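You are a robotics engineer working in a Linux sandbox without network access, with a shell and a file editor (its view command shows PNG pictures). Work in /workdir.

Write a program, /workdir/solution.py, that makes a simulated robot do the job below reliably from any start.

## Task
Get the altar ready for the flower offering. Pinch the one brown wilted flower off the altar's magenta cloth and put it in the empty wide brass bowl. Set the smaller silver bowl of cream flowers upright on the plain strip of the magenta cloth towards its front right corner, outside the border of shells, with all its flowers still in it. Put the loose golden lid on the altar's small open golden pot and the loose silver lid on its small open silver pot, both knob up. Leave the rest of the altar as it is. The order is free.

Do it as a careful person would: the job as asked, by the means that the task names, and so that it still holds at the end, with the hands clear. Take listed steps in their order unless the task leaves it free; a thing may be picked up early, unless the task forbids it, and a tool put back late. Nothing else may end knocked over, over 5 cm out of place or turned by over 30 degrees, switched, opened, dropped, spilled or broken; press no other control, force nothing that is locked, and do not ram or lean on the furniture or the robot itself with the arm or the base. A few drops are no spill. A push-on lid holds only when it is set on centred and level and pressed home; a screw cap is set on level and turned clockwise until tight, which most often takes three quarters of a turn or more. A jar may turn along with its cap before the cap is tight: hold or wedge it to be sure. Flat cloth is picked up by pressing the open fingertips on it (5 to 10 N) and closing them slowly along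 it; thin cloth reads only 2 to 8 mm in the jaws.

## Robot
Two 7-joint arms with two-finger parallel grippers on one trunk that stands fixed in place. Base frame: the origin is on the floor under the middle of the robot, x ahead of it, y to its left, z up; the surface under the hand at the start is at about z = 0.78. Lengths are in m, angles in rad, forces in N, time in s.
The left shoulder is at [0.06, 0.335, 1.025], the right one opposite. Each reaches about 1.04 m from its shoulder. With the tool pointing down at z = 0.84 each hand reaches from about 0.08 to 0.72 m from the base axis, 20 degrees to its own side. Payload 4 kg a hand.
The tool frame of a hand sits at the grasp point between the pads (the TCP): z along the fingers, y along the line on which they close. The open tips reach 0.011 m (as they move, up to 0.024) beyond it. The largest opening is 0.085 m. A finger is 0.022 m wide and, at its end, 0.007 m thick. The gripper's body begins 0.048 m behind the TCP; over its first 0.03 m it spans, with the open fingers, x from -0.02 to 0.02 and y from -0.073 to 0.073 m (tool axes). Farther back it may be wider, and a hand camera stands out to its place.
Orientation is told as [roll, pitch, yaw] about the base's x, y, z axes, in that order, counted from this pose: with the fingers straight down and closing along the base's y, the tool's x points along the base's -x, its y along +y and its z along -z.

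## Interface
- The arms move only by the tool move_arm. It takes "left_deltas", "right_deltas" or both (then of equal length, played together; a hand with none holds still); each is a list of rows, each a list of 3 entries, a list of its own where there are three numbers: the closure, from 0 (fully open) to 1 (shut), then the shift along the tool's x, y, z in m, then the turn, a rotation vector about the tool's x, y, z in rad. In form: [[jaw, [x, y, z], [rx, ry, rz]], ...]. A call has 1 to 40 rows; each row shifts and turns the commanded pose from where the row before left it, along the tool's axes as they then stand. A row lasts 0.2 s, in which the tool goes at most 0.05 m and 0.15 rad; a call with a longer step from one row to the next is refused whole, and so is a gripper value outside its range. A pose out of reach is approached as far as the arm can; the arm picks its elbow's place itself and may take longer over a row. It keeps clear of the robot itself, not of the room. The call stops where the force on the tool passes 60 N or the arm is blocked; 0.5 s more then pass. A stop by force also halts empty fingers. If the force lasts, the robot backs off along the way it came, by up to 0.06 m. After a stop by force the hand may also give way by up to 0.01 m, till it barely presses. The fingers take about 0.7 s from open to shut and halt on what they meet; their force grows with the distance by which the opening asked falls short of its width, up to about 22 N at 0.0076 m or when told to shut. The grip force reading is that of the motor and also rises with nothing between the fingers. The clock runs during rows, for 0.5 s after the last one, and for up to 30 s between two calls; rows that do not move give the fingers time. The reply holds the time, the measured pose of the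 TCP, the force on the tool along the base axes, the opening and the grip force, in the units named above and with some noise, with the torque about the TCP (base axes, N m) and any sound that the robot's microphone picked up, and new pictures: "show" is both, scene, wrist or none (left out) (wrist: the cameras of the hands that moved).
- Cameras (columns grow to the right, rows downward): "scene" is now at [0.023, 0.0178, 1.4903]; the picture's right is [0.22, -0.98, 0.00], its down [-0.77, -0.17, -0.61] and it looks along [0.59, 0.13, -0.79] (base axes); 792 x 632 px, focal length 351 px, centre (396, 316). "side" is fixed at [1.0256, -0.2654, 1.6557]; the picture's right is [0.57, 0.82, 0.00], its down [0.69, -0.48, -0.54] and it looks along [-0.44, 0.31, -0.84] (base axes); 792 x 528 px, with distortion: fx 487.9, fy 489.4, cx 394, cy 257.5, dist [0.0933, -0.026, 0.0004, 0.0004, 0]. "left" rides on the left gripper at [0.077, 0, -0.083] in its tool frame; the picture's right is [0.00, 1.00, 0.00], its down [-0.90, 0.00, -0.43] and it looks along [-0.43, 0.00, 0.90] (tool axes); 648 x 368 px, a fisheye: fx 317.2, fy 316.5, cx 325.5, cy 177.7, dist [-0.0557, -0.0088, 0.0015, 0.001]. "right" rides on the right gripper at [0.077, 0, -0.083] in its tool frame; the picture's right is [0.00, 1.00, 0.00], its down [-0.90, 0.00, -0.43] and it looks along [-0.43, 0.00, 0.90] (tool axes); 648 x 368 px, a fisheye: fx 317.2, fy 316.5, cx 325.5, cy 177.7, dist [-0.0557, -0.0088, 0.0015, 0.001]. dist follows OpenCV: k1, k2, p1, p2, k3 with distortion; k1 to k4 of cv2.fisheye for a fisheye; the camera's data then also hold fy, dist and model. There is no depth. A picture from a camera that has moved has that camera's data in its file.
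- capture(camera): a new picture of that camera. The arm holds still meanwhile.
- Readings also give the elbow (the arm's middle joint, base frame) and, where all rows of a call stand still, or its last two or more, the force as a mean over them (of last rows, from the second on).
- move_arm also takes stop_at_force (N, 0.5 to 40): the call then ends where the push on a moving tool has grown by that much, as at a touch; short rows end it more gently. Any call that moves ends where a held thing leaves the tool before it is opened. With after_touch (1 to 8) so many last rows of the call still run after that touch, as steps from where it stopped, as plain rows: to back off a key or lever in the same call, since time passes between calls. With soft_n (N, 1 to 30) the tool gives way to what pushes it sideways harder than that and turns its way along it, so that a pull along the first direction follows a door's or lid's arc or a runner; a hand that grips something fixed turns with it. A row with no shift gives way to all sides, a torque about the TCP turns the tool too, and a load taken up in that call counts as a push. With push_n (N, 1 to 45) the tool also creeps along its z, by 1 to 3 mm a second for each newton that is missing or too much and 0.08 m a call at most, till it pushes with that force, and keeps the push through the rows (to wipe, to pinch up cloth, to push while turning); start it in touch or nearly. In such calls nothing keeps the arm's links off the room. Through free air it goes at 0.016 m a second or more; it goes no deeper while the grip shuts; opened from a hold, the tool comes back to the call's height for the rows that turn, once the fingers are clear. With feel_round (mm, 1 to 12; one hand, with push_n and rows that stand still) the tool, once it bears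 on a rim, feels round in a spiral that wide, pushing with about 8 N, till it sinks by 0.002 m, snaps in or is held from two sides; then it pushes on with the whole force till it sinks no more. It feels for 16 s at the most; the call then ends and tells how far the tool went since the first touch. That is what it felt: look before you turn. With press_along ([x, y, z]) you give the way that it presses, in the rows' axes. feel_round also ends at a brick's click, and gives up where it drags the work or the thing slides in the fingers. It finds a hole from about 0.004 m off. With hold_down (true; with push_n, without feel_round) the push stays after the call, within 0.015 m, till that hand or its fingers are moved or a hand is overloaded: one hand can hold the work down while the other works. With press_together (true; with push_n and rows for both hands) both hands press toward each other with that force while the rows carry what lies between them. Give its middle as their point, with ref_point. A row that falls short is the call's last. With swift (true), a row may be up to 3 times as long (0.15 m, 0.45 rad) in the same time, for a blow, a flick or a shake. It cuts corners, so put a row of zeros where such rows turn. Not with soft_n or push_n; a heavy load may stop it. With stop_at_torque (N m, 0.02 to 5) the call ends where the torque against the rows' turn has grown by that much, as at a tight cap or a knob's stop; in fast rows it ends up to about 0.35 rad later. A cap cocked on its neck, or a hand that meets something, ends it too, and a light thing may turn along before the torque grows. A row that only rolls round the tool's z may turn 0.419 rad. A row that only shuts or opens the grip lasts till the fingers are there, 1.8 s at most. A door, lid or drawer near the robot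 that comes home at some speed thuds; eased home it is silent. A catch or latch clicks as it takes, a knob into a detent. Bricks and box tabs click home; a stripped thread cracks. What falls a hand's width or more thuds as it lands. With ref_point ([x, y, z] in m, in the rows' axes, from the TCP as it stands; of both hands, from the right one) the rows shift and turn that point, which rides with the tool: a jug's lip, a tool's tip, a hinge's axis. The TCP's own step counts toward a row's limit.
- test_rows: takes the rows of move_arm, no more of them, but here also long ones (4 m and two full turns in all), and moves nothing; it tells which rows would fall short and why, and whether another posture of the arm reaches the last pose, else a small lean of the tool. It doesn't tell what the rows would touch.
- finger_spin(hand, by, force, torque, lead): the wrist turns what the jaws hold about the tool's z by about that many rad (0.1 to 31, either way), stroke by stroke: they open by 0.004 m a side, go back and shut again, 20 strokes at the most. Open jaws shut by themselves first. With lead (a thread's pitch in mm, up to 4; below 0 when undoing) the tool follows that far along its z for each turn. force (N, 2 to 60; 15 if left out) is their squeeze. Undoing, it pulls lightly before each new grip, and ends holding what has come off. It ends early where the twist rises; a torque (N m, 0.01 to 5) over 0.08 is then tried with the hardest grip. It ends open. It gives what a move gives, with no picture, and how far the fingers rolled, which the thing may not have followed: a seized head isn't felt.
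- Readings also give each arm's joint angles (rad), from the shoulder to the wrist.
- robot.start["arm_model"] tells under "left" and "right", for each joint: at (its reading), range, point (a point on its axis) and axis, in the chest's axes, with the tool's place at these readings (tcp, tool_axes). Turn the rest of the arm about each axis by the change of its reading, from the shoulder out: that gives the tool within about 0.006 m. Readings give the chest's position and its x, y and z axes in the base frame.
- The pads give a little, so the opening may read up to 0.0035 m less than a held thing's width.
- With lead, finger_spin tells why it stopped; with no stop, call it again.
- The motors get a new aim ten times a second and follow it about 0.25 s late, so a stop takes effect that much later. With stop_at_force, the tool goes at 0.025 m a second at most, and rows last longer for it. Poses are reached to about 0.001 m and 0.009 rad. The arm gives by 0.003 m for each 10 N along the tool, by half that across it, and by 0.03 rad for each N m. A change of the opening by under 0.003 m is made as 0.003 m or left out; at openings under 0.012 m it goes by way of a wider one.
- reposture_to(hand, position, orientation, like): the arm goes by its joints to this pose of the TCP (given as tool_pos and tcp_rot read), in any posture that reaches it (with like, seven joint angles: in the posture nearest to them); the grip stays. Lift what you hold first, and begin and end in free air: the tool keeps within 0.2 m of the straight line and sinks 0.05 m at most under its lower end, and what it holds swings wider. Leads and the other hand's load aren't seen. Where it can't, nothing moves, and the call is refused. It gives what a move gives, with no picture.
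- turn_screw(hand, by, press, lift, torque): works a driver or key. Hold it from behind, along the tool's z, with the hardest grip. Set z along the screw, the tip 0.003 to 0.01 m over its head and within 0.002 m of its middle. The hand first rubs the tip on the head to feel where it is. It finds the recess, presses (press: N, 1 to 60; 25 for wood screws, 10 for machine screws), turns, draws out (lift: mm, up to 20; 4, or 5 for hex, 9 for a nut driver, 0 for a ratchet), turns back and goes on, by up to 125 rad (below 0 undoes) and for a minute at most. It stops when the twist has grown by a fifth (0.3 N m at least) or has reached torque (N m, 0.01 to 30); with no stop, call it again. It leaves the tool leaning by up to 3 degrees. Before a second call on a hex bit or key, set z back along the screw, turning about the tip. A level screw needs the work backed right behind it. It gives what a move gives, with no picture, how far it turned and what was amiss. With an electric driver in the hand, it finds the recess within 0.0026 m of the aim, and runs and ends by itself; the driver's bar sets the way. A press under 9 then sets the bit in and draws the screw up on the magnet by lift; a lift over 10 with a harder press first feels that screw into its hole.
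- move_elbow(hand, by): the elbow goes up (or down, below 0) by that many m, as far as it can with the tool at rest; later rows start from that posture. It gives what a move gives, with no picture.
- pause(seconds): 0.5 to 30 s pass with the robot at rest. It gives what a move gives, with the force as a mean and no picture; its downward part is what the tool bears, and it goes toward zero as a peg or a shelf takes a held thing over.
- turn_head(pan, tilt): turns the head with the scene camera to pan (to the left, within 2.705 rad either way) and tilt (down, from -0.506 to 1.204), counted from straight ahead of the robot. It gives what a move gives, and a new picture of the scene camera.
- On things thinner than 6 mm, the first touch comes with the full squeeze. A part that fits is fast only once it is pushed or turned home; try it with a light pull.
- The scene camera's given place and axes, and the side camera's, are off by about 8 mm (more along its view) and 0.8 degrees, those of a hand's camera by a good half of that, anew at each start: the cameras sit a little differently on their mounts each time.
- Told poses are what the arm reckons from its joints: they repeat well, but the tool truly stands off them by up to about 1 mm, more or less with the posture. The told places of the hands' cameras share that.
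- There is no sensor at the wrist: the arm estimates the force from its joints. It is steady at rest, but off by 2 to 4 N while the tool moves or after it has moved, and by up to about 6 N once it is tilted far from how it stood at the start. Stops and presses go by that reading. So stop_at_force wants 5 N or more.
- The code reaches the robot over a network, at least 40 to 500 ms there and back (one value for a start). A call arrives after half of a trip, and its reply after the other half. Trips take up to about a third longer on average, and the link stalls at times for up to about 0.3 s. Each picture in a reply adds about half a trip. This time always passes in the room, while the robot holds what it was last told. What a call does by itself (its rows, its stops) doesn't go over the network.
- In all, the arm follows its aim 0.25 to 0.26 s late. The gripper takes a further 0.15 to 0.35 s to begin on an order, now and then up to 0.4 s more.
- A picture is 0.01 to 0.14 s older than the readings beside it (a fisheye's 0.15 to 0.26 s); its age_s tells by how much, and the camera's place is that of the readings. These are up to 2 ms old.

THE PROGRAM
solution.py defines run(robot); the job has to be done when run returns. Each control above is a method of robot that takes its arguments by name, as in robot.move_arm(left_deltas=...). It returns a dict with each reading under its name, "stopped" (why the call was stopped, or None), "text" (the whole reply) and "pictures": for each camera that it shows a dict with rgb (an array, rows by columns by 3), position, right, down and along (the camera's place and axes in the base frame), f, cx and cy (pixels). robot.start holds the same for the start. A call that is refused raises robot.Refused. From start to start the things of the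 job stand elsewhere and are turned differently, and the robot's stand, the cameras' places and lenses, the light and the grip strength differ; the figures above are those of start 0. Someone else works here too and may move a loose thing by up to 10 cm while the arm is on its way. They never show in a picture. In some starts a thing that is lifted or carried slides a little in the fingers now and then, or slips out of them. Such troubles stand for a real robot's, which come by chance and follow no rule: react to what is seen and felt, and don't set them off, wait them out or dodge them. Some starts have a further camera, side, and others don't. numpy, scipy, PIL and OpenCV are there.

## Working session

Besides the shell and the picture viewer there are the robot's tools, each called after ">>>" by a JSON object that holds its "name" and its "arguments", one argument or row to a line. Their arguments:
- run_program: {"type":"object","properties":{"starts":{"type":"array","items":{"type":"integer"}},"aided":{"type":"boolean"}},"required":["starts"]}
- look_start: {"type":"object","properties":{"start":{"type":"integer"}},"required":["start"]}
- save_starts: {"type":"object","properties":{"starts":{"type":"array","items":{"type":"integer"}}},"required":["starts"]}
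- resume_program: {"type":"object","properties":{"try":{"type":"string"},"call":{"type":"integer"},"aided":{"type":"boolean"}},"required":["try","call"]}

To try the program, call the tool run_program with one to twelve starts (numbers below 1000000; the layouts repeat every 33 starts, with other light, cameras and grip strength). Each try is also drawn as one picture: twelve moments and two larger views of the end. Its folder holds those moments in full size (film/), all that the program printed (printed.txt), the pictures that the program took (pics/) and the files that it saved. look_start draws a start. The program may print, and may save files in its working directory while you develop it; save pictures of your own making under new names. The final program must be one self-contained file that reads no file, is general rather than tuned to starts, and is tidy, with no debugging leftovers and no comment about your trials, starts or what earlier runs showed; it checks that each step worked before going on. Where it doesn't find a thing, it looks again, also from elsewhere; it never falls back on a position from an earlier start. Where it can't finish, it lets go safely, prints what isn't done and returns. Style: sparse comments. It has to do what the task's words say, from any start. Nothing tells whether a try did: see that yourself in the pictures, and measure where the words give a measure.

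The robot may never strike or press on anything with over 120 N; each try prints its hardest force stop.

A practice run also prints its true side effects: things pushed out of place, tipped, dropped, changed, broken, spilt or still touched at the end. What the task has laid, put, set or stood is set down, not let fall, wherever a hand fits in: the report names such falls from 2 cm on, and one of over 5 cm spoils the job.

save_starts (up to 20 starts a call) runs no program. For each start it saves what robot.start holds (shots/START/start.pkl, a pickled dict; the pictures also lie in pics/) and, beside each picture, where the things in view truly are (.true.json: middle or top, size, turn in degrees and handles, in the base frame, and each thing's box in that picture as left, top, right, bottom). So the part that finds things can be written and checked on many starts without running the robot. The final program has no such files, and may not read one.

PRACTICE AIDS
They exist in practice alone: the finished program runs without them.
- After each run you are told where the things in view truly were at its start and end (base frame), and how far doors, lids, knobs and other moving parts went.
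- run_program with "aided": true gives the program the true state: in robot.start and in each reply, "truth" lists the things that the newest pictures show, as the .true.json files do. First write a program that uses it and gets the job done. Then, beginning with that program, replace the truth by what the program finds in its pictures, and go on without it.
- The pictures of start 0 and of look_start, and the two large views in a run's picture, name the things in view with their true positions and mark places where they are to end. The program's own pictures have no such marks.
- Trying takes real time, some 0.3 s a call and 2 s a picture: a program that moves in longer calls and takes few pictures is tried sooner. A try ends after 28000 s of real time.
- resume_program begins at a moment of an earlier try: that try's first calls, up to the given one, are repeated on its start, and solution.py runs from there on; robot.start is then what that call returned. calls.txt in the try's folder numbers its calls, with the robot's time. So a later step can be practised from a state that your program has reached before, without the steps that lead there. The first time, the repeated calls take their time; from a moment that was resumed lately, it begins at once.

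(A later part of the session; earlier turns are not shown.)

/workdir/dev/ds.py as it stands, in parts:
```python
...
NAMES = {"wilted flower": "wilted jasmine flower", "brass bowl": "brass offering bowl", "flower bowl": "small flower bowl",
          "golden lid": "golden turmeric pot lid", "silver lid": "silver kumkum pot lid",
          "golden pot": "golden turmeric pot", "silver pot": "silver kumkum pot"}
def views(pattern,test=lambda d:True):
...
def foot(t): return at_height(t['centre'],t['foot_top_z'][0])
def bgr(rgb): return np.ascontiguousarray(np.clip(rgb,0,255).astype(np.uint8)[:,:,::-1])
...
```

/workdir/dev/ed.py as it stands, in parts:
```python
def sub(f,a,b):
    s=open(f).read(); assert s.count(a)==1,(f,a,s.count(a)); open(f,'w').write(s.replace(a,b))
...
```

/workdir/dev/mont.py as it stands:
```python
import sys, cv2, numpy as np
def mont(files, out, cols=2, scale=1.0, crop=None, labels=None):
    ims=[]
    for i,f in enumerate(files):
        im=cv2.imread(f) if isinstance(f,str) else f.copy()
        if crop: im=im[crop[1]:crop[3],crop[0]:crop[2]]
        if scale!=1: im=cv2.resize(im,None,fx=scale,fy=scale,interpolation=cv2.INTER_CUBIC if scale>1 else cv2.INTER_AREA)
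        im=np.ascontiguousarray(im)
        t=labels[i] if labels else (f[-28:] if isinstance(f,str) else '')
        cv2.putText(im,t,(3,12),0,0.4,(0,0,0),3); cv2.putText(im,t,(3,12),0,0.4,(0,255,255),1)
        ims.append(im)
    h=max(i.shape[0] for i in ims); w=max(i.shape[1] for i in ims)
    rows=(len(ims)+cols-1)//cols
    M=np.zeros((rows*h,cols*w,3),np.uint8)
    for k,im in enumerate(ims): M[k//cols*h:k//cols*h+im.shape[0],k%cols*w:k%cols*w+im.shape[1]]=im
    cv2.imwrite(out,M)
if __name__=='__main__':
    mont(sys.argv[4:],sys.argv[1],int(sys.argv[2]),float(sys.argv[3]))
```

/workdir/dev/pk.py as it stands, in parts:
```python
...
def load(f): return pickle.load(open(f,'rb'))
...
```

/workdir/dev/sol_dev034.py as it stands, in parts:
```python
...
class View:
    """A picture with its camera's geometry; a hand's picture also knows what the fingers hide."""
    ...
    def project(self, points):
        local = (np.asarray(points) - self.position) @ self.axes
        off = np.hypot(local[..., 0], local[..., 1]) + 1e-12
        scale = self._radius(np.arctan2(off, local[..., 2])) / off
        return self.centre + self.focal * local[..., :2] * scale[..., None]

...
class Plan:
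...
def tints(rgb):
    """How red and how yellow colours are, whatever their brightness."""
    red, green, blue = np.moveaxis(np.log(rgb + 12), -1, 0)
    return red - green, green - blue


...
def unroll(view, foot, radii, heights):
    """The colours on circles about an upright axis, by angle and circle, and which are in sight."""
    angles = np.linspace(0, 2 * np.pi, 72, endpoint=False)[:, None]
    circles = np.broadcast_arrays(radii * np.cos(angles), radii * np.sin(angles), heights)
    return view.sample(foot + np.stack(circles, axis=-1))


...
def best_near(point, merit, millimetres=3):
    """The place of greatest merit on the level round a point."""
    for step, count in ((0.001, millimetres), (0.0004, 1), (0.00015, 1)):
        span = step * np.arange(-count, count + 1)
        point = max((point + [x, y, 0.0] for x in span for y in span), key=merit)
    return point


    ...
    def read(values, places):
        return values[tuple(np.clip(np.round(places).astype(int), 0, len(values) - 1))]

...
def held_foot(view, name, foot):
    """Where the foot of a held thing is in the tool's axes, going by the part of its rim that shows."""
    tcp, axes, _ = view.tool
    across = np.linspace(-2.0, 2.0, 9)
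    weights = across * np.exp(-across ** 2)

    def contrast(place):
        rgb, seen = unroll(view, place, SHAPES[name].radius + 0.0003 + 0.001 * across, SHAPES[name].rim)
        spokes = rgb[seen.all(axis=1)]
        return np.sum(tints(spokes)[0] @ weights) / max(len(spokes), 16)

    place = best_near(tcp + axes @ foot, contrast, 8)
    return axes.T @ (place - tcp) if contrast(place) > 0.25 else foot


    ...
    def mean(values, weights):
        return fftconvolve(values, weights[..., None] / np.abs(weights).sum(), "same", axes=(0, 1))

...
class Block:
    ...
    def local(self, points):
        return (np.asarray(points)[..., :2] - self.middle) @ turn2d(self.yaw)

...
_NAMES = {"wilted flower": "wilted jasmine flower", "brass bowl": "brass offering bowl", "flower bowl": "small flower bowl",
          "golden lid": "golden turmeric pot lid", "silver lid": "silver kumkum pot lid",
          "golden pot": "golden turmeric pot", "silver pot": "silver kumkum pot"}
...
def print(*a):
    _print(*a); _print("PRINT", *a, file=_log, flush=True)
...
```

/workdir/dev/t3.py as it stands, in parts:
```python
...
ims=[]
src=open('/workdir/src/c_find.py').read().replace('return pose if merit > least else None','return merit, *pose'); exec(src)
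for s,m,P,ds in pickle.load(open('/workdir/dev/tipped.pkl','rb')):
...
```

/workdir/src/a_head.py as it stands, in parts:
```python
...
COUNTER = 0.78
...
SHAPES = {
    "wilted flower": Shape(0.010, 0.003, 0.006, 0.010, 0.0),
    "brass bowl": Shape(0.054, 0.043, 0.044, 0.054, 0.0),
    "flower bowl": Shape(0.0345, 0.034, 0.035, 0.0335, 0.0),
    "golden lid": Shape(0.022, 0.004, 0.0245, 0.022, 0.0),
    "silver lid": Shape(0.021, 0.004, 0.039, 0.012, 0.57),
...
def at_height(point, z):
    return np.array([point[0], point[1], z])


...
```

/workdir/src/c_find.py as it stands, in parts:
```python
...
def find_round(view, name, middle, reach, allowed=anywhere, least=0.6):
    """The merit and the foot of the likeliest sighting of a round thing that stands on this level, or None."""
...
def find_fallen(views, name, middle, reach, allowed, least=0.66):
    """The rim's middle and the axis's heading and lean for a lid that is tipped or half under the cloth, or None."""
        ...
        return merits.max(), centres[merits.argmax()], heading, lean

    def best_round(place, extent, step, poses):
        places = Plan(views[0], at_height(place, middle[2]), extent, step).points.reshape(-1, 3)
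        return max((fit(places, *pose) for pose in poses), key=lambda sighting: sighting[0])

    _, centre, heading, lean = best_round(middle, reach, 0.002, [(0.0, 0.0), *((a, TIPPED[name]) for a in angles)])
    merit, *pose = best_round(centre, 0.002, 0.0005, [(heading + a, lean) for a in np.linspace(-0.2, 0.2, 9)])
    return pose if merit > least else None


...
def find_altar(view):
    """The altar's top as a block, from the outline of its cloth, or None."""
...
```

View /workdir/dev/o.png

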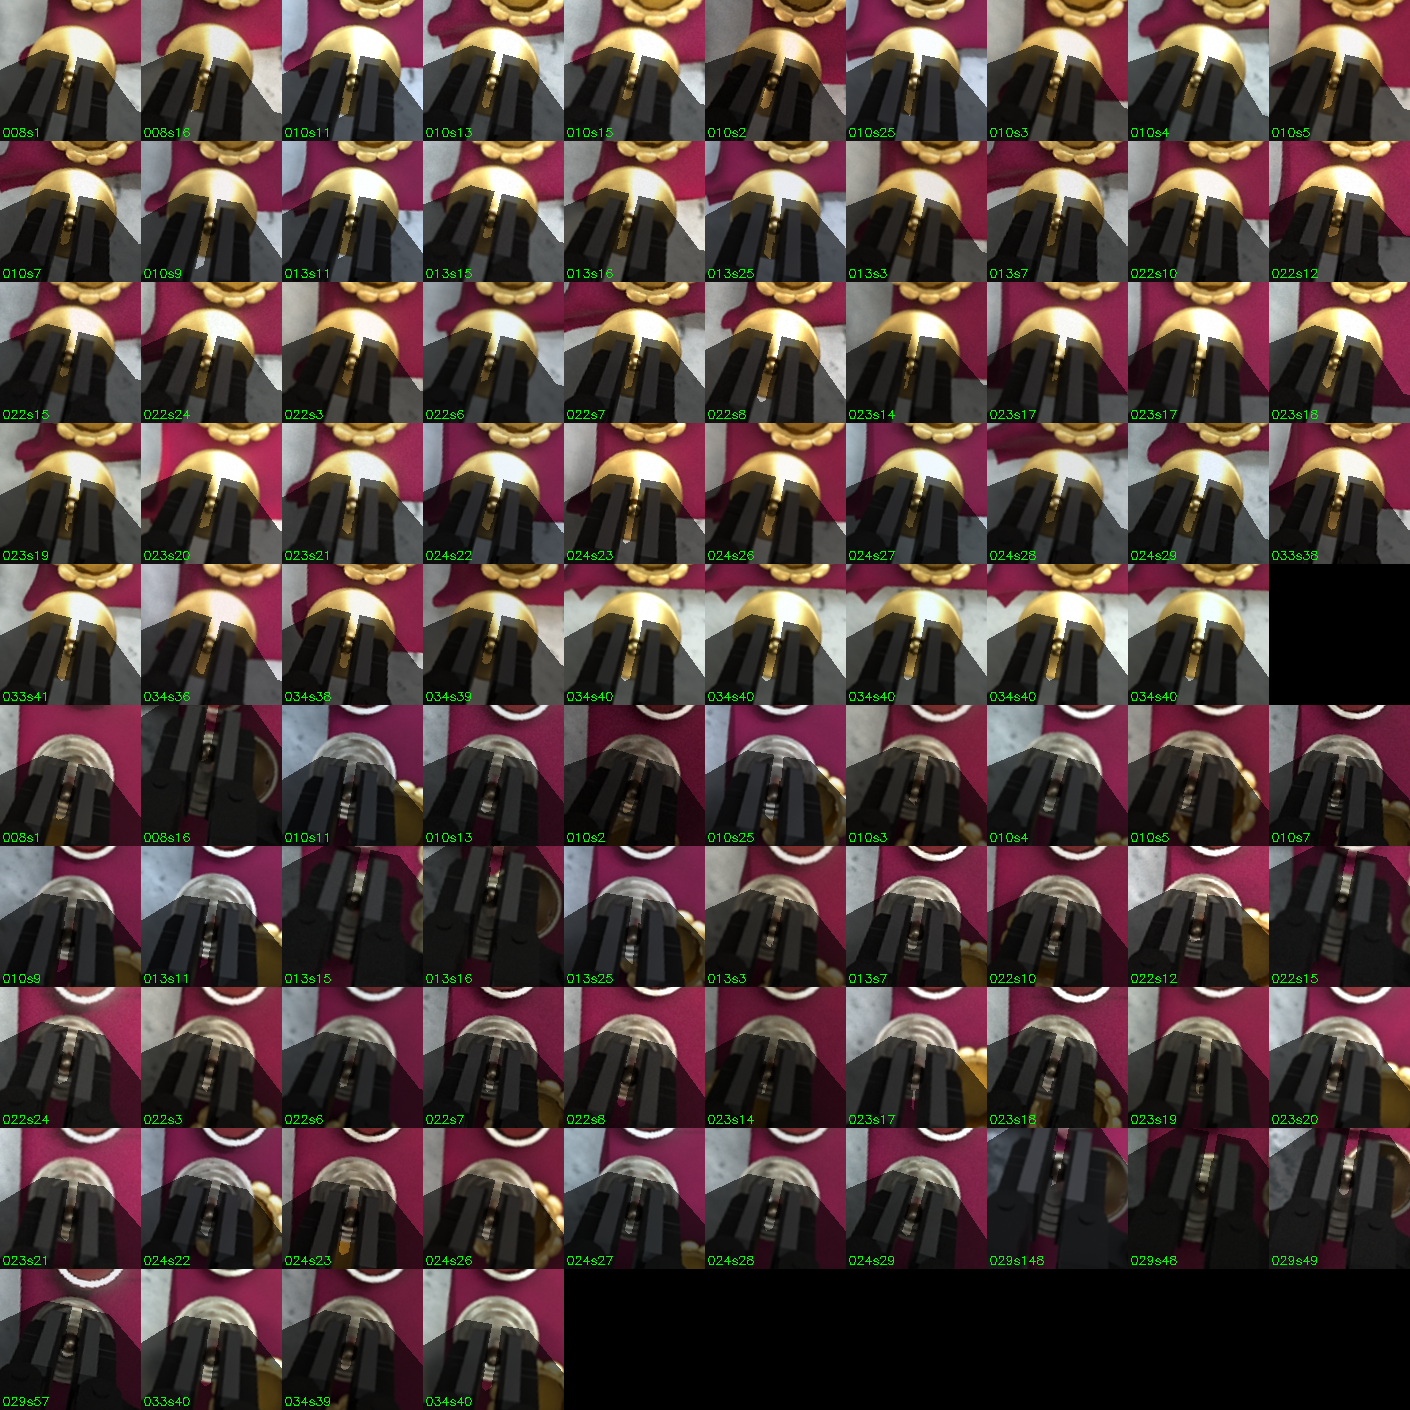

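```bash
cd /workdir && cat > dev/t7.py <<'E'
exec(open('/workdir/dev/ds.py').read())
from multiprocessing import Pool
data=pickle.load(open('/workdir/dev/held.pkl','rb'))
across = np.linspace(-2.0, 2.0, 9)
weights = across * np.exp(-across ** 2)
def hf(view,name,foot,kind):
    tcp, axes, _ = view.tool
    def contrast(place):
        rgb, seen = unroll(view, place, SHAPES[name].radius + 0.0003 + 0.001 * across, SHAPES[name].rim)
        spokes = rgb[seen.all(axis=1)]
        red,yellow=tints(spokes)
        if kind=='red': s=red@weights
        elif kind=='ry': s=(red-yellow)@weights
        elif kind=='rysq':
            s=(red-yellow)@weights; s=np.sign(s)*np.sqrt(np.abs(s))
        elif kind=='norm':
            s=np.sqrt(np.linalg.norm(weights@np.log(spokes+20),axis=-1))
        elif kind=='green':
            s=np.sqrt(np.maximum(-np.log(spokes[...,1]+20)@weights,0))
        elif kind=='tn':
            s=np.sqrt(np.hypot(red@weights,yellow@weights))
        elif kind=='max':
            s=np.sqrt(np.maximum(np.maximum(red@weights,-yellow@weights),0))
        return np.sum(s) / max(len(spokes), 16) * (kind=='red' or abs((place-tcp)@axes[:,1])<0.003)
    place = best_near(tcp + axes @ foot, contrast, 8)
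    return axes.T @ (place - tcp), contrast(place)
kinds=['red','ry','rysq','norm','green','tn','max']
def one(o):
    d=o['d']; v=View(d['picture'],d['mount'],d['tool']); tcp,axes,_=v.tool
    f=axes.T@(foot(o['true'][o['name']])-tcp)
    fw=axes.T@(at_height(axes[:,0],0)/np.hypot(*axes[:2,0]))
    r={}
    for k in kinds:
        res=[hf(v,o['name'],f*[1,0,1]+s*fw,k) for s in (-0.005,0.0,0.005)]
        r[k]=[((p-f)@fw*1000,(p-f)[1]*1000,c) for p,c in res]
    return r
with Pool(4) as p: R=p.map(one,data)
for n in ('golden lid','silver lid','flower bowl'):
    for k in kinds:
        idx=[i for i,o in enumerate(data) if o['name']==n and o['d']['tool'][1][2,0]<0.7]
        hid=[i for i,o in enumerate(data) if o['name']==n and o['d']['tool'][1][2,0]>=0.7]
        a=np.array([R[i][k] for i in idx]).reshape(-1,3); e=np.hypot(a[:,0],a[:,1]); ok=e<3
        print(n,k,'bad',(~ok).sum(),'/',len(e),'mean',a[ok,:2].mean(0).round(2),'sd',a[ok,:2].std(0).round(2),'score ok',np.percentile(a[ok,2],[0,10,50]).round(2),'bad max',a[~ok,2].max(initial=0).round(2),'hidden max',np.array([R[i][k] for i in hid]).reshape(-1,3)[:,2].max(initial=0).round(2))
E
nproc; time python3 dev/t7.py
```

```text
2
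golden lid red bad 15 / 147 mean [ 0.32 -0.19] sd [0.65 0.83] score ok [0.23 0.35 0.51] bad max 0.35 hidden max 0.0
golden lid ry bad 0 / 147 mean [0.81 0.01] sd [0.68 0.79] score ok [0.22 0.42 0.91] bad max 0.0 hidden max 0.0
golden lid rysq bad 0 / 147 mean [0.75 0.08] sd [0.61 0.81] score ok [0.42 0.59 0.93] bad max 0.0 hidden max 0.0
golden lid norm bad 0 / 147 mean [0.02 0.06] sd [0.61 0.82] score ok [0.73 0.93 1.14] bad max 0.0 hidden max 0.0
golden lid green bad 3 / 147 mean [ 0.21 -0.2 ] sd [0.7  0.92] score ok [0.4  0.7  0.97] bad max 0.4 hidden max 0.0
golden lid tn bad 0 / 147 mean [0.53 0.03] sd [0.69 0.82] score ok [0.51 0.61 0.8 ] bad max 0.0 hidden max 0.0
golden lid max bad 0 / 147 mean [0.47 0.04] sd [0.63 0.87] score ok [0.48 0.58 0.74] bad max 0.0 hidden max 0.0
silver lid red bad 0 / 111 mean [0.11 0.35] sd [0.54 0.81] score ok [0.39 0.69 0.82] bad max 0.0 hidden max 0.16
silver lid ry bad 0 / 111 mean [0.15 0.34] sd [0.55 0.82] score ok [0.63 1.12 1.31] bad max 0.0 hidden max 0.27
silver lid rysq bad 0 / 111 mean [0.14 0.34] sd [0.56 0.84] score ok [0.73 0.98 1.14] bad max 0.0 hidden max 0.22
silver lid norm bad 0 / 111 mean [-0.08  0.3 ] sd [0.55 0.77] score ok [0.86 1.06 1.16] bad max 0.0 hidden max 0.29
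silver lid green bad 0 / 111 mean [-0.04  0.31] sd [0.55 0.78] score ok [0.75 0.93 1.04] bad max 0.0 hidden max 0.2
silver lid tn bad 0 / 111 mean [0.13 0.34] sd [0.54 0.81] score ok [0.62 0.87 0.97] bad max 0.0 hidden max 0.19
silver lid max bad 0 / 111 mean [0.1  0.35] sd [0.54 0.81] score ok [0.58 0.8  0.9 ] bad max 0.0 hidden max 0.17
flower bowl red bad 7 / 129 mean [0.18 0.07] sd [0.72 0.82] score ok [0.33 0.44 0.52] bad max 0.6 hidden max 0.0
flower bowl ry bad 8 / 129 mean [0.22 0.05] sd [0.7  0.82] score ok [0.54 0.75 0.86] bad max 1.03 hidden max 0.0
flower bowl rysq bad 5 / 129 mean [0.2  0.08] sd [0.77 0.86] score ok [0.58 0.71 0.83] bad max 0.75 hidden max 0.0
flower bowl norm bad 7 / 129 mean [0.09 0.19] sd [0.71 0.77] score ok [0.79 0.86 0.94] bad max 0.97 hidden max 0.0
flower bowl green bad 6 / 129 mean [0.15 0.2 ] sd [0.72 0.77] score ok [0.64 0.73 0.81] bad max 0.65 hidden max 0.0
flower bowl tn bad 7 / 129 mean [0.18 0.04] sd [0.78 0.83] score ok [0.56 0.68 0.73] bad max 0.66 hidden max 0.0
flower bowl max bad 7 / 129 mean [0.16 0.06] sd [0.76 0.82] score ok [0.51 0.62 0.67] bad max 0.61 hidden max 0.0
real	2m4.156s
user	4m3.968s
sys	0m0.328s
```

```bash
cd /workdir && cat dev/ed.py && python3 - <<'E'
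s=open('dev/t7.py').read()
s=s.replace("kinds=['red','ry','rysq','norm','green','tn','max']","kinds=['red','norm']; data=[o for o in data if o['name']=='flower bowl']")
s=s[:s.index("for n in ('golden lid'")]+'''
for o,r in zip(data,R):
    if max(np.hypot(a,b) for k in kinds for a,b,c in r[k])>2.2: print(o['tag'],o['true']['flower bowl']['tilt'],{k:np.round(r[k],1).tolist() for k in kinds})
'''
open('dev/t8.py','w').write(s)
E
python3 dev/t8.py
```

```text
def sub(f,a,b):
    s=open(f).read(); assert s.count(a)==1,(f,a,s.count(a)); open(f,'w').write(s.replace(a,b))
def cut(f,a,b,new):
    s=open(f).read(); i=s.index(a); j=s.index(b,i) if b else len(s); open(f,'w').write(s[:i]+new+s[j:])
A,B,C,D,E,H=['/workdir/src/%s.py'%n for n in ('a_head','b_view','c_find','d_arm','e_job','harness')]
010s9v012 2 {'red': [[2.5, -1.4, 0.6], [2.7, -1.4, 0.6], [2.6, -1.4, 0.6]], 'norm': [[2.3, -2.0, 1.0], [2.1, -1.9, 1.0], [2.2, -2.0, 1.0]]}
022s15v037 8 {'red': [[-2.1, 3.4, 0.3], [-2.2, 3.5, 0.3], [-2.1, 3.4, 0.3]], 'norm': [[-4.2, 1.2, 0.8], [-4.0, 1.1, 0.8], [-4.1, 1.0, 0.8]]}
022s3v012 7 {'red': [[-0.2, -2.3, 0.4], [-0.2, -1.9, 0.4], [-0.2, -2.4, 0.4]], 'norm': [[-0.6, -2.2, 0.8], [-0.4, -1.6, 0.8], [-0.6, -2.2, 0.8]]}
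022s7v012 9 {'red': [[-3.4, -4.5, 0.4], [-3.3, -4.3, 0.4], [-3.3, -4.4, 0.5]], 'norm': [[-3.4, -4.5, 0.8], [-3.5, -4.4, 0.8], [-3.5, -4.5, 0.8]]}
```

```bash
cd /workdir && cat runs/034_start36/printed.txt; awk '/emulated drop/{f=1} f' runs/034_start36/log.txt | sed -e 's/ jasmine//;s/ turmeric//;s/ kumkum//;s/follow<//;s/, / /g' -e 's/ g [-0-9.]* F \[[^]]*\]//' | grep -v "VIEW\|None$" | cut -c1-250 | head -50
```

```text
(emulated drop) silver lid [0.662 0.13  0.917] 0.002
the silver lid slipped out of the fingers
the left hand did not get where it should
the left hand did not get where it should
the left hand did not get where it should
the left hand did not get where it should
the left hand did not get where it should
(emulated drop) golden lid [0.661 0.128 0.91 ] 0.003
the golden lid slipped out of the fingers
the left hand did not get where it should
the left hand did not get where it should
the left hand did not get where it should
the left hand did not get where it should
the left hand did not get where it should
the left hand did not get where it should
Not done: the silver lid onto its pot
END golden off 1 z 0.89 tilt 0; silver off 184 z 0.799 tilt 0; flower off 236; bowl off 256 tilt 0
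PRINT (emulated drop) silver lid [0.662 0.13  0.917] 0.002
59 125.0 grip<travel l 3 [0.662 0.1302 0.9169] w 0.0 q [-0.1 0.7 -0.6 1.5 0.4 0.7 -0.0] 
PRINT the silver lid slipped out of the fingers
64 132.4 grip<let_go<attempt l 3 [0.662 0.1302 0.917] w 0.0148 q [-0.1 0.7 -0.6 1.5 0.4 0.7 -0.0] 
65 134.3 move<shift l 5 [0.6512 0.1365 0.9743] w 0.0148 q [-0.1 0.6 -0.6 1.4 0.4 0.8 0.0] 
66 136.6 travel<view_from l 7 [0.633 0.1274 0.9618] w 0.085 q [0.3 0.5 -0.2 1.6 0.5 0.7 -0.8] 
     S silver lid 0.62 [0.8126 0.0166 0.855 ] err [ 137.6 -113.4]
69 140.9 travel<view_from l 4 [0.5832 0.1776 0.9616] w 0.085 q [0.2 0.4 -0.2 1.8 0.5 0.6 -0.7] 
     S silver lid 0.73 [0.6729 0.1315 0.78  ] err [-2.1  1.5]
72 145.6 travel<view_from l 6 [0.684 0.0979 0.9617] w 0.085 q [0.3 0.7 -0.3 1.3 0.5 0.8 -0.7] 
     S silver lid 0.62 [ 0.7311 -0.0744  0.855 ] err [  56.1 -204.4]
75 150.0 travel<view_from l 5 [0.6289 0.0385 0.9206] w 0.085 q [0.5 0.6 -0.1 1.5 0.6 0.7 -1.0] 
78 154.1 travel<view_from l 5 [0.5372 0.0679 0.8971] w 0.085 q [1.4 0.6 0.9 2.1 1.2 0.0 -1.9] 
79 156.4 mind_elbow<travel<view_from l 0 [0.5369 0.0677 0.8967] w 0.085 q [1.1 0.5 0.4 2.1 1.6 0.3 -2.3] left hand out of reach approached as far as the arm can: row 1
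82 160.3 travel<view_from l 5 [0.5419 0.1776 0.8974] w 0.085 q [0.7 0.4 0.2 2.2 2.1 0.3 -2.6] 
85 164.4 travel<view_from l 5 [0.6297 0.1975 0.9197] w 0.085 q [0.9 0.7 1.0 1.8 2.2 -0.6 -2.6] 
86 166.3 mind_elbow<travel<view_from l 0 [0.6296 0.1974 0.9201] w 0.085 q [0.8 0.6 0.7 1.8 2.6 -0.5 -2.9] left hand out of reach approached as far as the arm can: row 1
     F silver lid 4 None ([0.675 0.13 0.799] 0 [0.78 0.819])
89 174.1 travel<view_from l 5 [0.618 0.1249 1.0008] w 0.085 q [1.2 0.6 1.2 1.6 2.5 -0.8 -3.0] 
90 175.3 mind_elbow<travel<view_from l 0 [0.618 0.1252 1.0006] w 0.085 q [1.1 0.6 1.1 1.6 2.5 -0.8 -3.0] left hand out of reach approached as far as the arm can: row 1
93 180.5 travel<view_from l 7 [0.7123 0.0845 1.1368] w 0.085 q [1.1 0.8 1.4 1.2 2.3 -1.0 -3.1] 
94 181.7 mind_elbow<travel<view_from l 0 [0.7119 0.0841 1.1368] w 0.085 q [1.1 0.8 1.4 1.2 2.3 -1.0 -3.1] left hand out of reach approached as far as the arm can: row 1
     S silver lid 0.63 [ 0.83   -0.2134  0.855 ] err [ 155.  -343.4]
97 187.6 travel<view_from l 9 [0.4842 0.0846 1.0107] w 0.085 q [1.7 0.8 1.8 1.9 2.2 -1.0 -2.9] 
98 189.1 mind_elbow<travel<view_from l 0 [0.4846 0.0845 1.0109] w 0.085 q [1.7 0.7 1.6 1.9 2.4 -0.9 -3.1] left hand out of reach approached as far as the arm can: row 1
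101 195.1 travel<view_from l 12 [0.8711 0.0827 1.0369] w 0.085 q [0.8 1.1 1.4 0.8 1.9 -1.0 -3.1] 
102 196.3 mind_elbow<travel<view_from l 0 [0.8712 0.0831 1.0385] w 0.085 q [0.8 1.1 1.4 0.8 1.9 -1.0 -3.1] left hand out of reach approached as far as the arm can: row 1
105 201.8 travel<view_from l 13 [0.6442 -0.0352 1.0215] w 0.085 q [1.3 1.3 2.1 1.3 1.6 -1.5 -3.1] left hand out of reach approached as far as the arm can: row 8 (row 8: joint 7 at its end (1 is at the shoulder); short by 0.016 m and 0.017 rad)
106 203.0 mind_elbow<travel<view_from l 0 [0.6441 -0.0345 1.0221] w 0.085 q [1.3 1.3 2.0 1.3 1.6 -1.5 -3.1] left hand out of reach approached as far as the arm can: row 1
PRINT the left hand did not get where it should
108 205.7 grip<let_go<attempt l 3 [0.6441 -0.0345 1.022] w 0.085 q [1.3 1.3 2.0 1.3 1.6 -1.5 -3.1] 
109 207.6 travel<view_from l 4 [0.6106 -0.0342 0.9614] w 0.085 q [1.3 1.3 2.0 1.3 1.7 -1.5 -3.1] 
110 208.9 mind_elbow<travel<view_from l 0 [0.6106 -0.0343 0.9615] w 0.085 q [1.3 1.3 1.9 1.3 1.7 -1.5 -3.1] left hand out of reach approached as far as the arm can: row 1
113 213.2 travel<view_from l 4 [0.5608 0.0156 0.9621] w 0.085 q [1.4 1.3 1.9 1.6 1.8 -1.5 -2.9] 
114 215.3 mind_elbow<travel<view_from l 0 [0.5615 0.0164 0.9621] w 0.085 q [1.4 0.9 1.4 1.6 2.2 -1.0 -3.1] left hand out of reach approached as far as the arm can: row 1
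117 220.2 travel<view_from l 6 [0.6228 -0.0353 0.9616] w 0.085 q [1.2 1.4 2.0 1.3 1.6 -1.6 -3.1] left hand out of reach approached as far as the arm can: row 4 (row 4: joint 7 at its end (1 is at the shoulder); short by 0.016 m and 0.0 rad)
118 221.5 mind_elbow<travel<view_from l 0 [0.6228 -0.0354 0.9619] w 0.085 q [1.3 1.3 1.9 1.3 1.7 -1.5 -3.1] left hand out of reach approached as far as the arm can: row 1
PRINT the left hand did not get where it should
120 224.2 grip<let_go<attempt l 3 [0.6227 -0.0354 0.9616] w 0.085 q [1.3 1.3 1.9 1.3 1.7 -1.5 -3.1] 
121 225.7 move<shift l 5 [0.6167 -0.0366 0.9794] w 0.085 q [1.3 1.3 2.0 1.2 1.7 -1.6 -3.1] left hand out of reach approached as far as the arm can: row 3 (row 3: joint 7 at its end (1 is at the shoulder); short by 0.02 m and 0.0 rad)
122 227.2 travel<view_from l 3 [0.5837 -0.0369 0.9616] w 0.085 q [1.4 1.3 2.0 1.4 1.7 -1.6 -3.0] 
123 228.7 mind_elbow<travel<view_from l 0 [0.5839 -0.0369 0.9619] w 0.085 q [1.4 1.2 1.8 1.4 1.8 -1.4 -3.1] left hand out of reach approached as far as the arm can: row 1
126 233.1 travel<view_from l 4 [0.5327 0.0138 0.9614] w 0.085 q [1.5 1.2 1.9 1.7 1.9 -1.4 -2.9] 
127 235.0 mind_elbow<travel<view_from l 0 [0.533 0.0131 0.9619] w 0.085 q [1.5 0.9 1.5 1.7 2.2 -1.0 -3.1] left hand out of reach approached as far as the arm can: row 1
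130 239.9 travel<view_from l 6 [0.6063 -0.0468 0.961] w 0.085 q [1.3 1.4 2.1 1.3 1.5 -1.7 -3.1] left hand out of reach approached as far as the arm can: row 5 (row 5: joint 7 at its end (1 is at the shoulder); short by 0.023 m and 0.017 rad)
131 241.5 mind_elbow<travel<view_from l 0 [0.606 -0.0469 0.9614] w 0.085 q [1.3 1.3 1.9 1.3 1.7 -1.5 -3.1] left hand out of reach approached as far as the arm can: row 1
PRINT the left hand did not get where it should
133 244.3 grip<let_go<attempt l 3 [0.6062 -0.0467 0.9613] w 0.085 q [1.3 1.3 1.9 1.3 1.7 -1.5 -3.1] 
134 245.7 move<shift l 5 [0.5995 -0.0468 0.9889] w 0.085 q [1.3 1.3 2.1 1.3 1.6 -1.6 -3.1] left hand out of reach approached as far as the arm can: row 3 (row 3: joint 7 at its end (1 is at the shoulder); short by 0.01 m and 0.0 rad)
135 247.4 travel<view_from l 4 [0.5659 -0.0459 0.9618] w 0.085 q [1.4 1.4 2.0 1.4 1.6 -1.6 -3.0] 
```

```bash
cd /workdir && python3 - <<'E'
import pickle,glob,re,numpy as np,collections
f=glob.glob('shots/*/start.pkl')[0]; s=pickle.load(open(f,'rb'))
for h in ('left','right'): print(h,np.round(s['arm_model'][h]['range'],2).tolist())
Q=collections.defaultdict(list)
for f in glob.glob('runs/02[2349]*/log.txt')+glob.glob('runs/013*/log.txt')+glob.glob('runs/030*/log.txt'):
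    for l in open(f):
        m=re.match(r'\d+ [\d.]+ (\S+) ([lr]) \d+ .* q (\[[^\]]*\])',l)
        if m:
            w=m[1].split('<'); w=[x for x in w if x not in('follow','move','travel','attempt','carry_out','grip','feel','shift')]
            Q[(m[2],w[0] if w else '-')].append(eval(m[3]))
for k in sorted(Q):
    q=np.array(Q[k]); print(k,len(q),q.min(0).tolist(),q.max(0).tolist())
E
sed -n 8,32p runs/034_start39/log.txt | sed -e 's/ g [-0-9.]* F \[[^]]*\]//;s/, / /g' | cut -c1-150
```

```text
left [[-3.05, 3.05], [-2.2, 2.2], [-3.05, 3.05], [0.03, 2.53], [-3.05, 3.05], [-2.04, 2.04], [-3.05, 3.05]]
right [[-3.05, 3.05], [-2.2, 2.2], [-3.05, 3.05], [0.03, 2.53], [-3.05, 3.05], [-2.04, 2.04], [-3.05, 3.05]]
('l', '-') 183 [-2.8, -1.1, -2.6, 0.3, -1.1, -0.9, -0.7] [0.6, 1.3, 0.9, 2.3, 2.1, 1.4, 1.1]
('l', 'calibrate') 150 [-2.6, -0.9, -2.6, 0.9, -0.8, 0.5, -2.1] [1.0, 1.1, 0.2, 2.1, 0.7, 1.8, 2.3]
('l', 'close_in') 126 [-3.1, -1.0, -2.7, 0.8, -1.2, -1.4, -1.7] [1.3, 1.1, 0.8, 2.4, 1.8, 1.2, 2.6]
('l', 'cover') 397 [-3.0, -1.1, -2.8, 0.0, -1.4, -1.4, -1.8] [1.3, 1.4, 0.8, 2.4, 1.6, 1.4, 2.8]
('l', 'let_go') 40 [-2.6, -1.0, -2.8, 0.5, -1.4, -0.7, -1.7] [3.1, 1.0, 1.6, 2.3, 2.0, 1.5, 1.4]
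('l', 'make_way') 36 [-2.5, -0.2, -2.2, 1.7, -0.2, 1.4, 0.2] [-0.2, 0.2, 0.2, 1.7, 0.1, 1.5, 0.7]
('l', 'mind_elbow') 8 [-2.4, -0.6, -2.8, 1.1, -0.5, -0.5, -3.0] [1.3, 0.2, 1.2, 2.2, 2.8, 1.6, 0.6]
('l', 'park') 70 [-2.1, -0.5, -2.2, 0.9, -0.4, 1.4, -1.0] [1.1, 0.6, 1.0, 1.8, 0.5, 1.7, 0.5]
('l', 'release') 57 [-2.8, -1.1, -2.4, 0.3, -1.1, 0.4, -0.4] [0.6, 1.4, 0.8, 1.2, 0.8, 1.3, 0.6]
('l', 'set_down') 171 [-2.8, -1.1, -2.4, 0.0, -1.1, 0.4, -0.4] [0.6, 1.4, 0.8, 1.2, 0.8, 1.4, 0.6]
('l', 'settle_lid') 120 [-2.7, -0.9, -2.4, 0.3, -0.7, 0.4, -0.3] [0.6, 1.4, 0.8, 1.2, 0.6, 1.1, 0.4]
('l', 'view_from') 279 [-2.7, -1.0, -2.8, 0.5, -1.2, -1.2, -2.1] [3.1, 1.0, 3.0, 2.3, 1.9, 1.5, 0.8]
('r', '-') 221 [-3.0, -1.1, -2.5, 0.0, -0.8, 0.8, -2.0] [0.9, 1.3, 0.8, 2.0, 0.9, 1.7, 0.8]
('r', 'calibrate') 180 [-2.5, -1.3, -2.6, 0.6, -1.1, 0.5, -2.2] [1.3, 1.2, 0.6, 2.0, 0.9, 2.0, 2.2]
('r', 'carry_aside') 34 [-2.7, -0.9, -2.5, 1.3, -0.7, 0.8, -0.8] [0.6, 1.0, 0.5, 1.5, 1.0, 1.1, 0.8]
('r', 'clear_flower') 28 [-2.5, -0.7, -2.7, 1.7, -0.6, 0.5, -2.4] [0.4, 0.9, -0.2, 2.1, 1.2, 1.0, 0.7]
('r', 'close_in') 181 [-2.9, -1.1, -2.6, 0.0, -0.7, 0.6, -2.3] [0.8, 1.3, 0.7, 2.1, 1.1, 1.6, 0.9]
('r', 'lay_flower') 10 [-0.3, 0.7, -1.0, 1.6, 0.6, 0.7, -0.8] [0.0, 0.9, -0.6, 1.9, 1.0, 0.9, -0.5]
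('r', 'let_go') 51 [-2.7, -0.8, -2.6, 0.0, -0.7, 0.6, -1.0] [0.9, 1.3, 0.7, 2.1, 0.9, 1.6, 0.6]
('r', 'make_way') 36 [-2.5, -0.4, -2.3, 1.7, -0.4, 1.4, 0.1] [0.6, 0.2, 0.8, 1.8, 0.1, 1.6, 1.0]
('r', 'mind_elbow') 16 [-2.6, -0.8, -3.0, 0.9, -0.2, 0.5, -1.8] [1.1, 0.6, 0.1, 1.9, 0.3, 1.7, 0.0]
('r', 'park') 72 [-2.4, -0.8, -2.6, 0.6, -0.6, 1.4, -1.1] [1.0, 0.8, 0.9, 1.7, 0.7, 1.8, 0.6]
('r', 'pinch_flower') 428 [-2.9, -1.1, -2.5, 0.6, -0.6, 0.9, -2.0] [0.2, 1.2, -0.3, 1.5, 1.0, 1.5, 0.9]
('r', 'release') 50 [-3.0, -1.2, -2.7, 0.5, -0.8, 0.5, -2.4] [0.4, 1.2, 0.4, 2.1, 1.2, 1.4, 0.9]
('r', 'set_bowl') 160 [-3.0, -1.1, -2.6, 0.4, -0.8, 0.8, -1.0] [0.8, 1.2, 0.5, 1.6, 1.0, 1.5, 0.8]
('r', 'set_down') 225 [-3.0, -1.1, -2.5, 0.5, -0.8, 0.9, -2.0] [0.2, 1.2, 0.4, 1.5, 1.0, 1.6, 0.9]
('r', 'view_from') 248 [-2.7, -0.6, -2.6, 1.1, -0.7, 0.5, -1.7] [1.6, 0.9, 1.2, 2.0, 1.0, 1.3, 0.5]
1 5.7 follow<make_way<carry_out l 25 [0.3279 0.4348 1.1248] w 0.0851 q [-0.9 -0.1 -0.4 1.7 -0.1 1.5 0.5] 
2 11.4 follow<make_way<carry_out r 25 [0.3275 -0.4354 1.1249] w 0.0851 q [-0.1 -0.1 0.3 1.7 0.0 1.5 0.4] 
   VIEW 0 scene locate_altar<carry_out
5 17.0 follow<travel<calibrate r 15 [0.4586 0.0555 1.1245] w 0.0851 q [0.7 0.6 -0.3 0.8 0.2 1.7 -0.9] 
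6 19.3 follow<travel<calibrate r 8 [0.4454 0.0671 0.9495] w 0.0851 q [1.0 0.7 0.0 1.2 0.4 1.3 -1.9] 
   VIEW 1 right calibrate<attempt<carry_out
9 24.3 follow<travel<calibrate r 14 [0.4733 0.0688 0.95] w 0.0851 q [0.5 0.8 -0.5 1.1 0.3 1.3 -0.2] 
   VIEW 2 right calibrate<attempt<carry_out
12 27.7 follow<travel<calibrate r 6 [0.437 0.0336 1.0203] w 0.0851 q [0.3 0.3 -0.6 1.9 0.3 0.5 -0.3] 
   VIEW 3 right calibrate<attempt<carry_out
15 32.6 follow<travel<calibrate r 13 [0.4715 0.0404 0.9497] w 0.0851 q [0.0 0.9 -1.1 1.2 0.4 1.3 1.3] 
   VIEW 4 right calibrate<attempt<carry_out
18 39.3 follow<travel<view_from r 19 [0.6131 -0.1463 1.1688] w 0.0851 q [0.1 0.3 -0.5 1.4 0.5 1.0 -0.7] 
   VIEW 5 right view_from<survey<attempt
     S wilted flower 0.52 [ 0.7195 -0.2374  0.855 ] err [-0.5  3.6]
21 44.3 follow<travel<view_from r 10 [0.3807 -0.059 1.0116] w 0.0851 q [0.5 0.2 -0.6 1.9 0.6 0.9 -1.4] 
   VIEW 6 right view_from<survey<attempt
     S brass bowl 0.98 [ 0.5148 -0.1337  0.78  ] err [-0.2  1.3]
     S golden lid 0.91 [0.3973 0.1625 0.78  ] err [-0.7  3.5]
24 48.5 follow<travel<view_from r 6 [0.5075 -0.0605 1.0093] w 0.0851 q [0.3 0.4 -0.5 1.7 0.7 0.9 -1.2] 
   VIEW 7 right view_from<survey<attempt
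     S brass bowl 0.98 [ 0.5143 -0.1341  0.78  ] err [-0.7  0.9]
     S flower bowl 0.83 [ 0.619  -0.0498  0.78  ] err [-1.   1.2]
27 53.2 follow<travel<park r 6 [0.4647 0.0398 1.1246] w 0.0851 q [0.6 0.6 -0.4 0.9 0.3 1.7 -0.9] 
28 56.9 follow<move<park r 15 [0.3278 -0.4356 1.1248] w 0.0851 q [-0.3 -0.1 0.1 1.7 -0.0 1.4 0.4] 
```

```bash
cd /workdir && python3 - <<'E'
exec(open('dev/ed.py').read())
sub(C,'''        spokes = rgb[seen.all(axis=1)]
        return np.sum(tints(spokes)[0] @ weights) / max(len(spokes), 16)
''','''        steps = np.linalg.norm(weights @ np.log(rgb[seen.all(axis=1)] + 20), axis=-1)
        between_jaws = abs((place - tcp) @ axes[:, 1]) < 0.003
        return between_jaws * np.sum(np.sqrt(steps)) / max(len(steps), 16)
''')
sub(C,'if contrast(place) > 0.25 else foot','if contrast(place) > 0.6 else foot')
E
grep -n "VIEW" runs/034_start36/log.txt | sed -n 14,28p; cat > dev/t9.py <<'E'
exec(open('/workdir/dev/ds.py').read())
run,name,a,b=sys.argv[1],sys.argv[2],int(sys.argv[3]),int(sys.argv[4])
vs=list(views(run))[a:b]
tiles=[]
for v in vs:
    c=np.array(v.d['last'][NAMES[name]][0]); u=v.project(c)
    im=cv2.getRectSubPix(bgr(v.rgb),(130,110),tuple(map(float,u)))
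    tiles.append(im)
mont(tiles,'/workdir/dev/o.png',4,2.5,labels=[v.tag for v in vs])
E
python3 dev/t9.py 034_start36 "silver lid" 16 24
```

```text
50:   VIEW 13 left view_from<survey<attempt
55:   VIEW 14 left view_from<survey<attempt
61:   VIEW 15 left close_in<cover<attempt
77:   VIEW 16 left view_from<scan<search
82:   VIEW 17 left view_from<scan<search
87:   VIEW 18 left view_from<scan<search
92:   VIEW 19 left view_from<rescue_lid<search
95:   VIEW 20 left view_from<rescue_lid<search
97:   VIEW 21 left view_from<rescue_lid<search
100:   VIEW 22 left view_from<rescue_lid<search
104:   VIEW 23 left view_from<scan<search
110:   VIEW 24 left view_from<scan<search
116:   VIEW 25 left view_from<scan<search
122:   VIEW 26 left view_from<scan<search
132:   VIEW 27 left view_from<scan<search
```

View /workdir/dev/o.png

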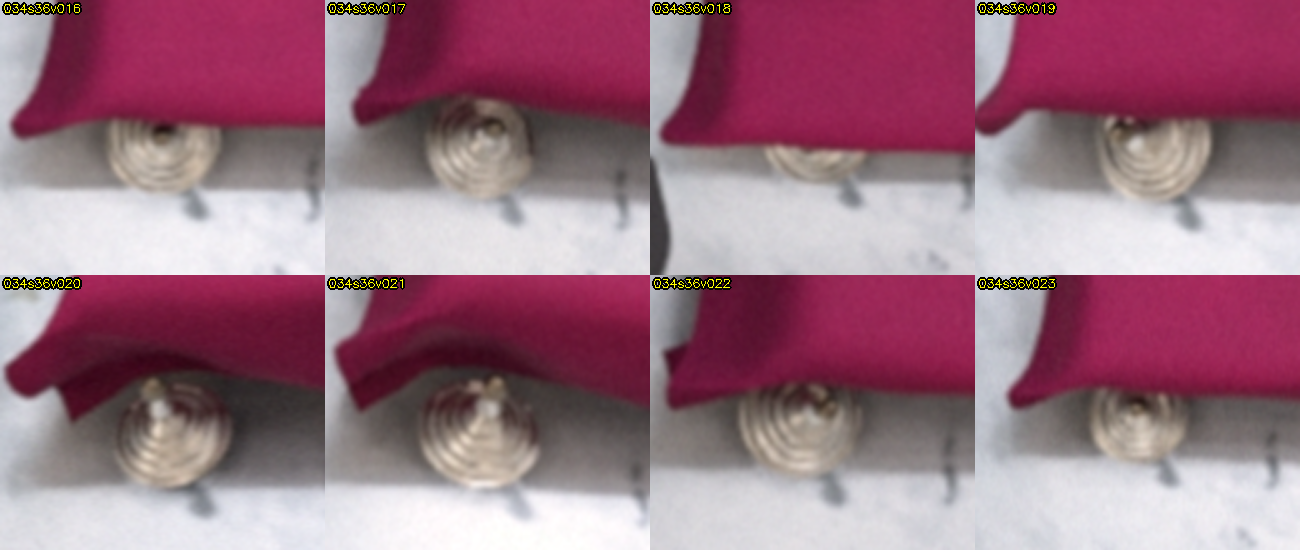

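```bash
cd /workdir && cat dev/t3.py; cat > dev/t10.py <<'E'
exec(open('/workdir/dev/ds.py').read())
vs=list(views('034_start36'))
name='silver lid'
print(vs[19].d['places'])
src=open('/workdir/src/c_find.py').read().replace('return pose if merit > least else None','return merit,pose')
exec(src)
c=np.array([0.675,0.13,COUNTER])
print(find_fallen(vs[19:23],name,c,0.12,anywhere))
print(find_fallen(vs[19:23],name,c,0.004,anywhere))
for v in vs[16:24]:
    i,s=unroll(v,c,np.linspace(0.2,0.85,8)*0.021,0.004); print(np.round(tints(np.median(i[s],axis=0)),2), find_round(v,name,c,0.02,least=0.4))
a=find_altar(vs[5]); print(a.local(c)+[a.half[0],0])
E
python3 dev/t10.py
```

```text
import sys,time; sys.path.insert(0,'/workdir/dev')
from ds import *
ims=[]
src=open('/workdir/src/c_find.py').read().replace('return pose if merit > least else None','return merit, *pose'); exec(src)
for s,m,P,ds in pickle.load(open('/workdir/dev/tipped.pkl','rb')):
    vs=[View(d['picture'],d['mount'],d['tool']) for d in ds[:3]]; name=m+' lid'
    t=[(t['centre'],t['tilt']) for d in ds for t in d['truth'] if t['name']==NAMES[name]]
    t0=time.time(); r=find_fallen(vs,name,at_height(vs[0].position,COUNTER),0.12,lambda p:p[...,0]<(0.745 if s==38 else 0.695))
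    print(s,m,t[:1],np.round(r[0],2),np.round(r[1],4),np.round(r[2:],2),round(time.time()-t0,1))
    r2=find_fallen(vs,name,at_height(vs[0].position,COUNTER),0.12,lambda p:(p[...,0]<(0.745 if s==38 else 0.695))&(np.linalg.norm(p[...,:2]-r[1][:2],axis=-1)>0.035)); print('     next',np.round(r2[0],2),np.round(r2[1],3))
    a=np.linspace(0,2*np.pi,30); ax=Rotation.from_euler("yz",[r[3],r[2]]).as_matrix()
    pts=np.vstack([r[1]+SHAPES[name].radius*np.column_stack([np.cos(a),np.sin(a)])@ax[:,:2].T,r[1]+ax[:,2]*(SHAPES[name].height-0.008)])
    col=[]
    for v in vs[:2]:
        p=v.project(r[1]).astype(int); im=cv2.copyMakeBorder(bgr(v.rgb),300,300,300,300,cv2.BORDER_CONSTANT)
        c=cv2.resize(im[p[1]+255:p[1]+345,p[0]+255:p[0]+345],None,fx=2,fy=2,interpolation=cv2.INTER_CUBIC)
        for q in (v.project(pts)-p+45)*2: cv2.circle(c,tuple(np.round(q).astype(int)),1,(0,255,0),-1)
        col.append(c)
    ims.append(np.vstack(col))
cv2.imwrite('/tmp/a.png',np.hstack(ims))
{'wilted flower': array([ 0.70407056, -0.30197617,  0.855     ]), 'flower bowl': array([ 0.61984094, -0.101145  ,  0.78      ]), 'brass bowl': array([ 0.49609094, -0.189995  ,  0.78      ]), 'golden lid': array([0.51077451, 0.11173144, 0.78      ]), 'golden pot': array([0.75982198, 0.11657857, 0.855     ]), 'silver pot': array([0.85882198, 0.11722857, 0.855     ])}
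(np.float64(0.6305009831801534), [array([0.676 , 0.1305, 0.784 ]), np.float64(-0.15000000000000002), 0.0])
(np.float64(0.6305009831801534), [array([0.676 , 0.1305, 0.784 ]), np.float64(-0.15000000000000002), 0.0])
[0.14 0.07] (np.float64(0.5525485289631391), array([0.67555, 0.13   , 0.78   ]))
[0.06 0.06] (np.float64(0.7168261098064976), array([0.67515, 0.131  , 0.78   ]))
[ 1.22 -0.68] None
[0.08 0.07] (np.float64(0.42290271135997065), array([0.67455, 0.13025, 0.78   ]))
[0.08 0.07] None
[0.07 0.08] None
[0.1  0.05] None
[0.12 0.08] (np.float64(0.566114675911964), array([0.67525, 0.12985, 0.78   ]))
[0.00948    0.24559019]
```

```bash
cd /workdir && cat src/tiltexp.py; for r in runs/033*; do echo $r; tail -1 $r/printed.txt | cut -c1-90; done; python3 dev/t3.py; grep "     F " runs/034*/log.txt
```

```text
# ===== off-centre set-downs (development only) =====
_settle = Job.settle_lid
def _settle2(self, arm, lid, seat, in_tool):
    rng = np.random.default_rng()
    height = arm.tcp[2]
    for k in range(8):
        arm.shift(-0.012 * arm.axes[:, 2])
        view = arm.look()
        s = self.spot(view, lid, [SEAT])
        if s is None: return
        knob = find_knob(view, s[1]); foot = outline_middle(view, lid, s[1])
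        arm.width = 0.024
        arm.move(at_height(knob - arm.axes @ in_tool, height), speed=0.05)
        arm.grip(0.0)
        a = rng.uniform(0, 2 * np.pi); off = rng.uniform(0.001, 0.004) * np.array([np.cos(a), np.sin(a), 0])
        ease = seat + off - foot
        _print("   OFF", np.round(off * 1000, 1), "was", np.round((foot - seat) * 1000, 1), "lean", np.round((knob - foot) * 1000, 1), file=_log)
        arm.follow([(arm.aim[0] + 0.004 * UP + share * ease, arm.aim[1]) for share in (0, 1)], 0.02)
        arm.feel(at_height(arm.aim[0], height), 0.001, 5.0)
        arm.grip(0.056)
    _settle(self, arm, lid, seat, in_tool)
Job.settle_lid = _settle2
Job.settle_lid.__name__ = "settle_lid"
_init3 = Job.__init__
def _init4(self, robot):
    _init3(self, robot); self.undone = self.undone[2:3]
Job.__init__ = _init4
runs/033_start34
END golden off 69 z 0.792 tilt 0; silver off 135 z 0.792 tilt 115; flower off 231; bowl of
runs/033_start36
END golden off 124 z 0.791 tilt 130; silver off 243 z 0.792 tilt 114; flower off 236; bowl
runs/033_start38
END golden off 0 z 0.89 tilt 0; silver off 179 z 0.792 tilt 114; flower off 251; bowl off 
runs/033_start39
END golden off 449 z 0.791 tilt 130; silver off 167 z 0.799 tilt 0; flower off 230; bowl o
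runs/033_start40
END golden off 67 z 0.791 tilt 130; silver off 1 z 0.896 tilt 0; flower off 222; bowl off 
runs/033_start41
END golden off 0 z 0.89 tilt 0; silver off 152 z 0.799 tilt 0; flower off 242; bowl off 25
34 silver [([0.715, 0.171, 0.792], 115)] 0.62 [0.6925 0.3138 0.7991] [0.52 2.  ] 2.9
     next 0.45 [0.662 0.106 0.799]
34 golden [([0.685, 0.132, 0.792], 0)] 0.9 [0.6789 0.1372 0.7968] [5.61 2.27] 2.8
     next 0.32 [0.694 0.053 0.797]
36 silver [([0.638, 0.127, 0.792], 115)] 0.74 [0.6515 0.1231 0.7991] [2.83 2.  ] 2.9
     next 0.5 [0.666 0.166 0.799]
36 golden [([0.637, 0.098, 0.791], 130)] 0.96 [0.6436 0.0957 0.7968] [2.67 2.27] 3.0
     next 0.38 [0.682 0.011 0.797]
38 silver [([0.703, 0.209, 0.792], 114)] 0.8 [0.7182 0.2065 0.7991] [2.83 2.  ] 3.0
     next 0.61 [0.745 0.319 0.799]
39 silver [([0.675, 0.184, 0.799], 0)] 0.73 [0.6746 0.186  0.784 ] [0.05 0.  ] 3.0
     next 0.53 [0.692 0.309 0.799]
40 golden [([0.647, 0.216, 0.791], 130)] 0.98 [0.643  0.2194 0.7968] [5.61 2.27] 2.9
     next 0.56 [0.676 0.263 0.797]
41 silver [([0.677, 0.145, 0.799], 0)] 0.84 [0.6754 0.1461 0.784 ] [-0.15  0.  ] 3.0
     next 0.48 [0.673 0.208 0.784]
runs/034_start36/log.txt:     F silver lid 4 None ([0.675, 0.13, 0.799], 0, [0.78, 0.819])
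runs/034_start38/log.txt:     F silver lid 3 None ([0.764, 0.188, 0.799], 0, [0.78, 0.819])
runs/034_start38/log.txt:     F silver lid 3 None ([0.764, 0.188, 0.799], 0, [0.78, 0.819])
runs/034_start38/log.txt:     F silver lid 3 None ([0.764, 0.188, 0.799], 0, [0.78, 0.819])
runs/034_start38/log.txt:     F silver lid 4 None ([0.764, 0.188, 0.799], 0, [0.78, 0.819])
runs/034_start38/log.txt:     F golden lid 3 (array([0.6466, 0.1934, 0.7968]), array([5.86, 2.27])) ([0.651, 0.19, 0.791], 130, [0.762, 0.819])
runs/034_start38/log.txt:     F golden lid 3 (array([0.5498, 0.1226, 0.7968]), array([0.89, 2.27])) ([0.553, 0.127, 0.791], 130, [0.762, 0.819])
runs/034_start39/log.txt:     F silver lid 3 (array([0.6677, 0.184 , 0.784 ]), array([-0.15,  0.  ])) ([0.668, 0.183, 0.799], 0, [0.78, 0.819])
```

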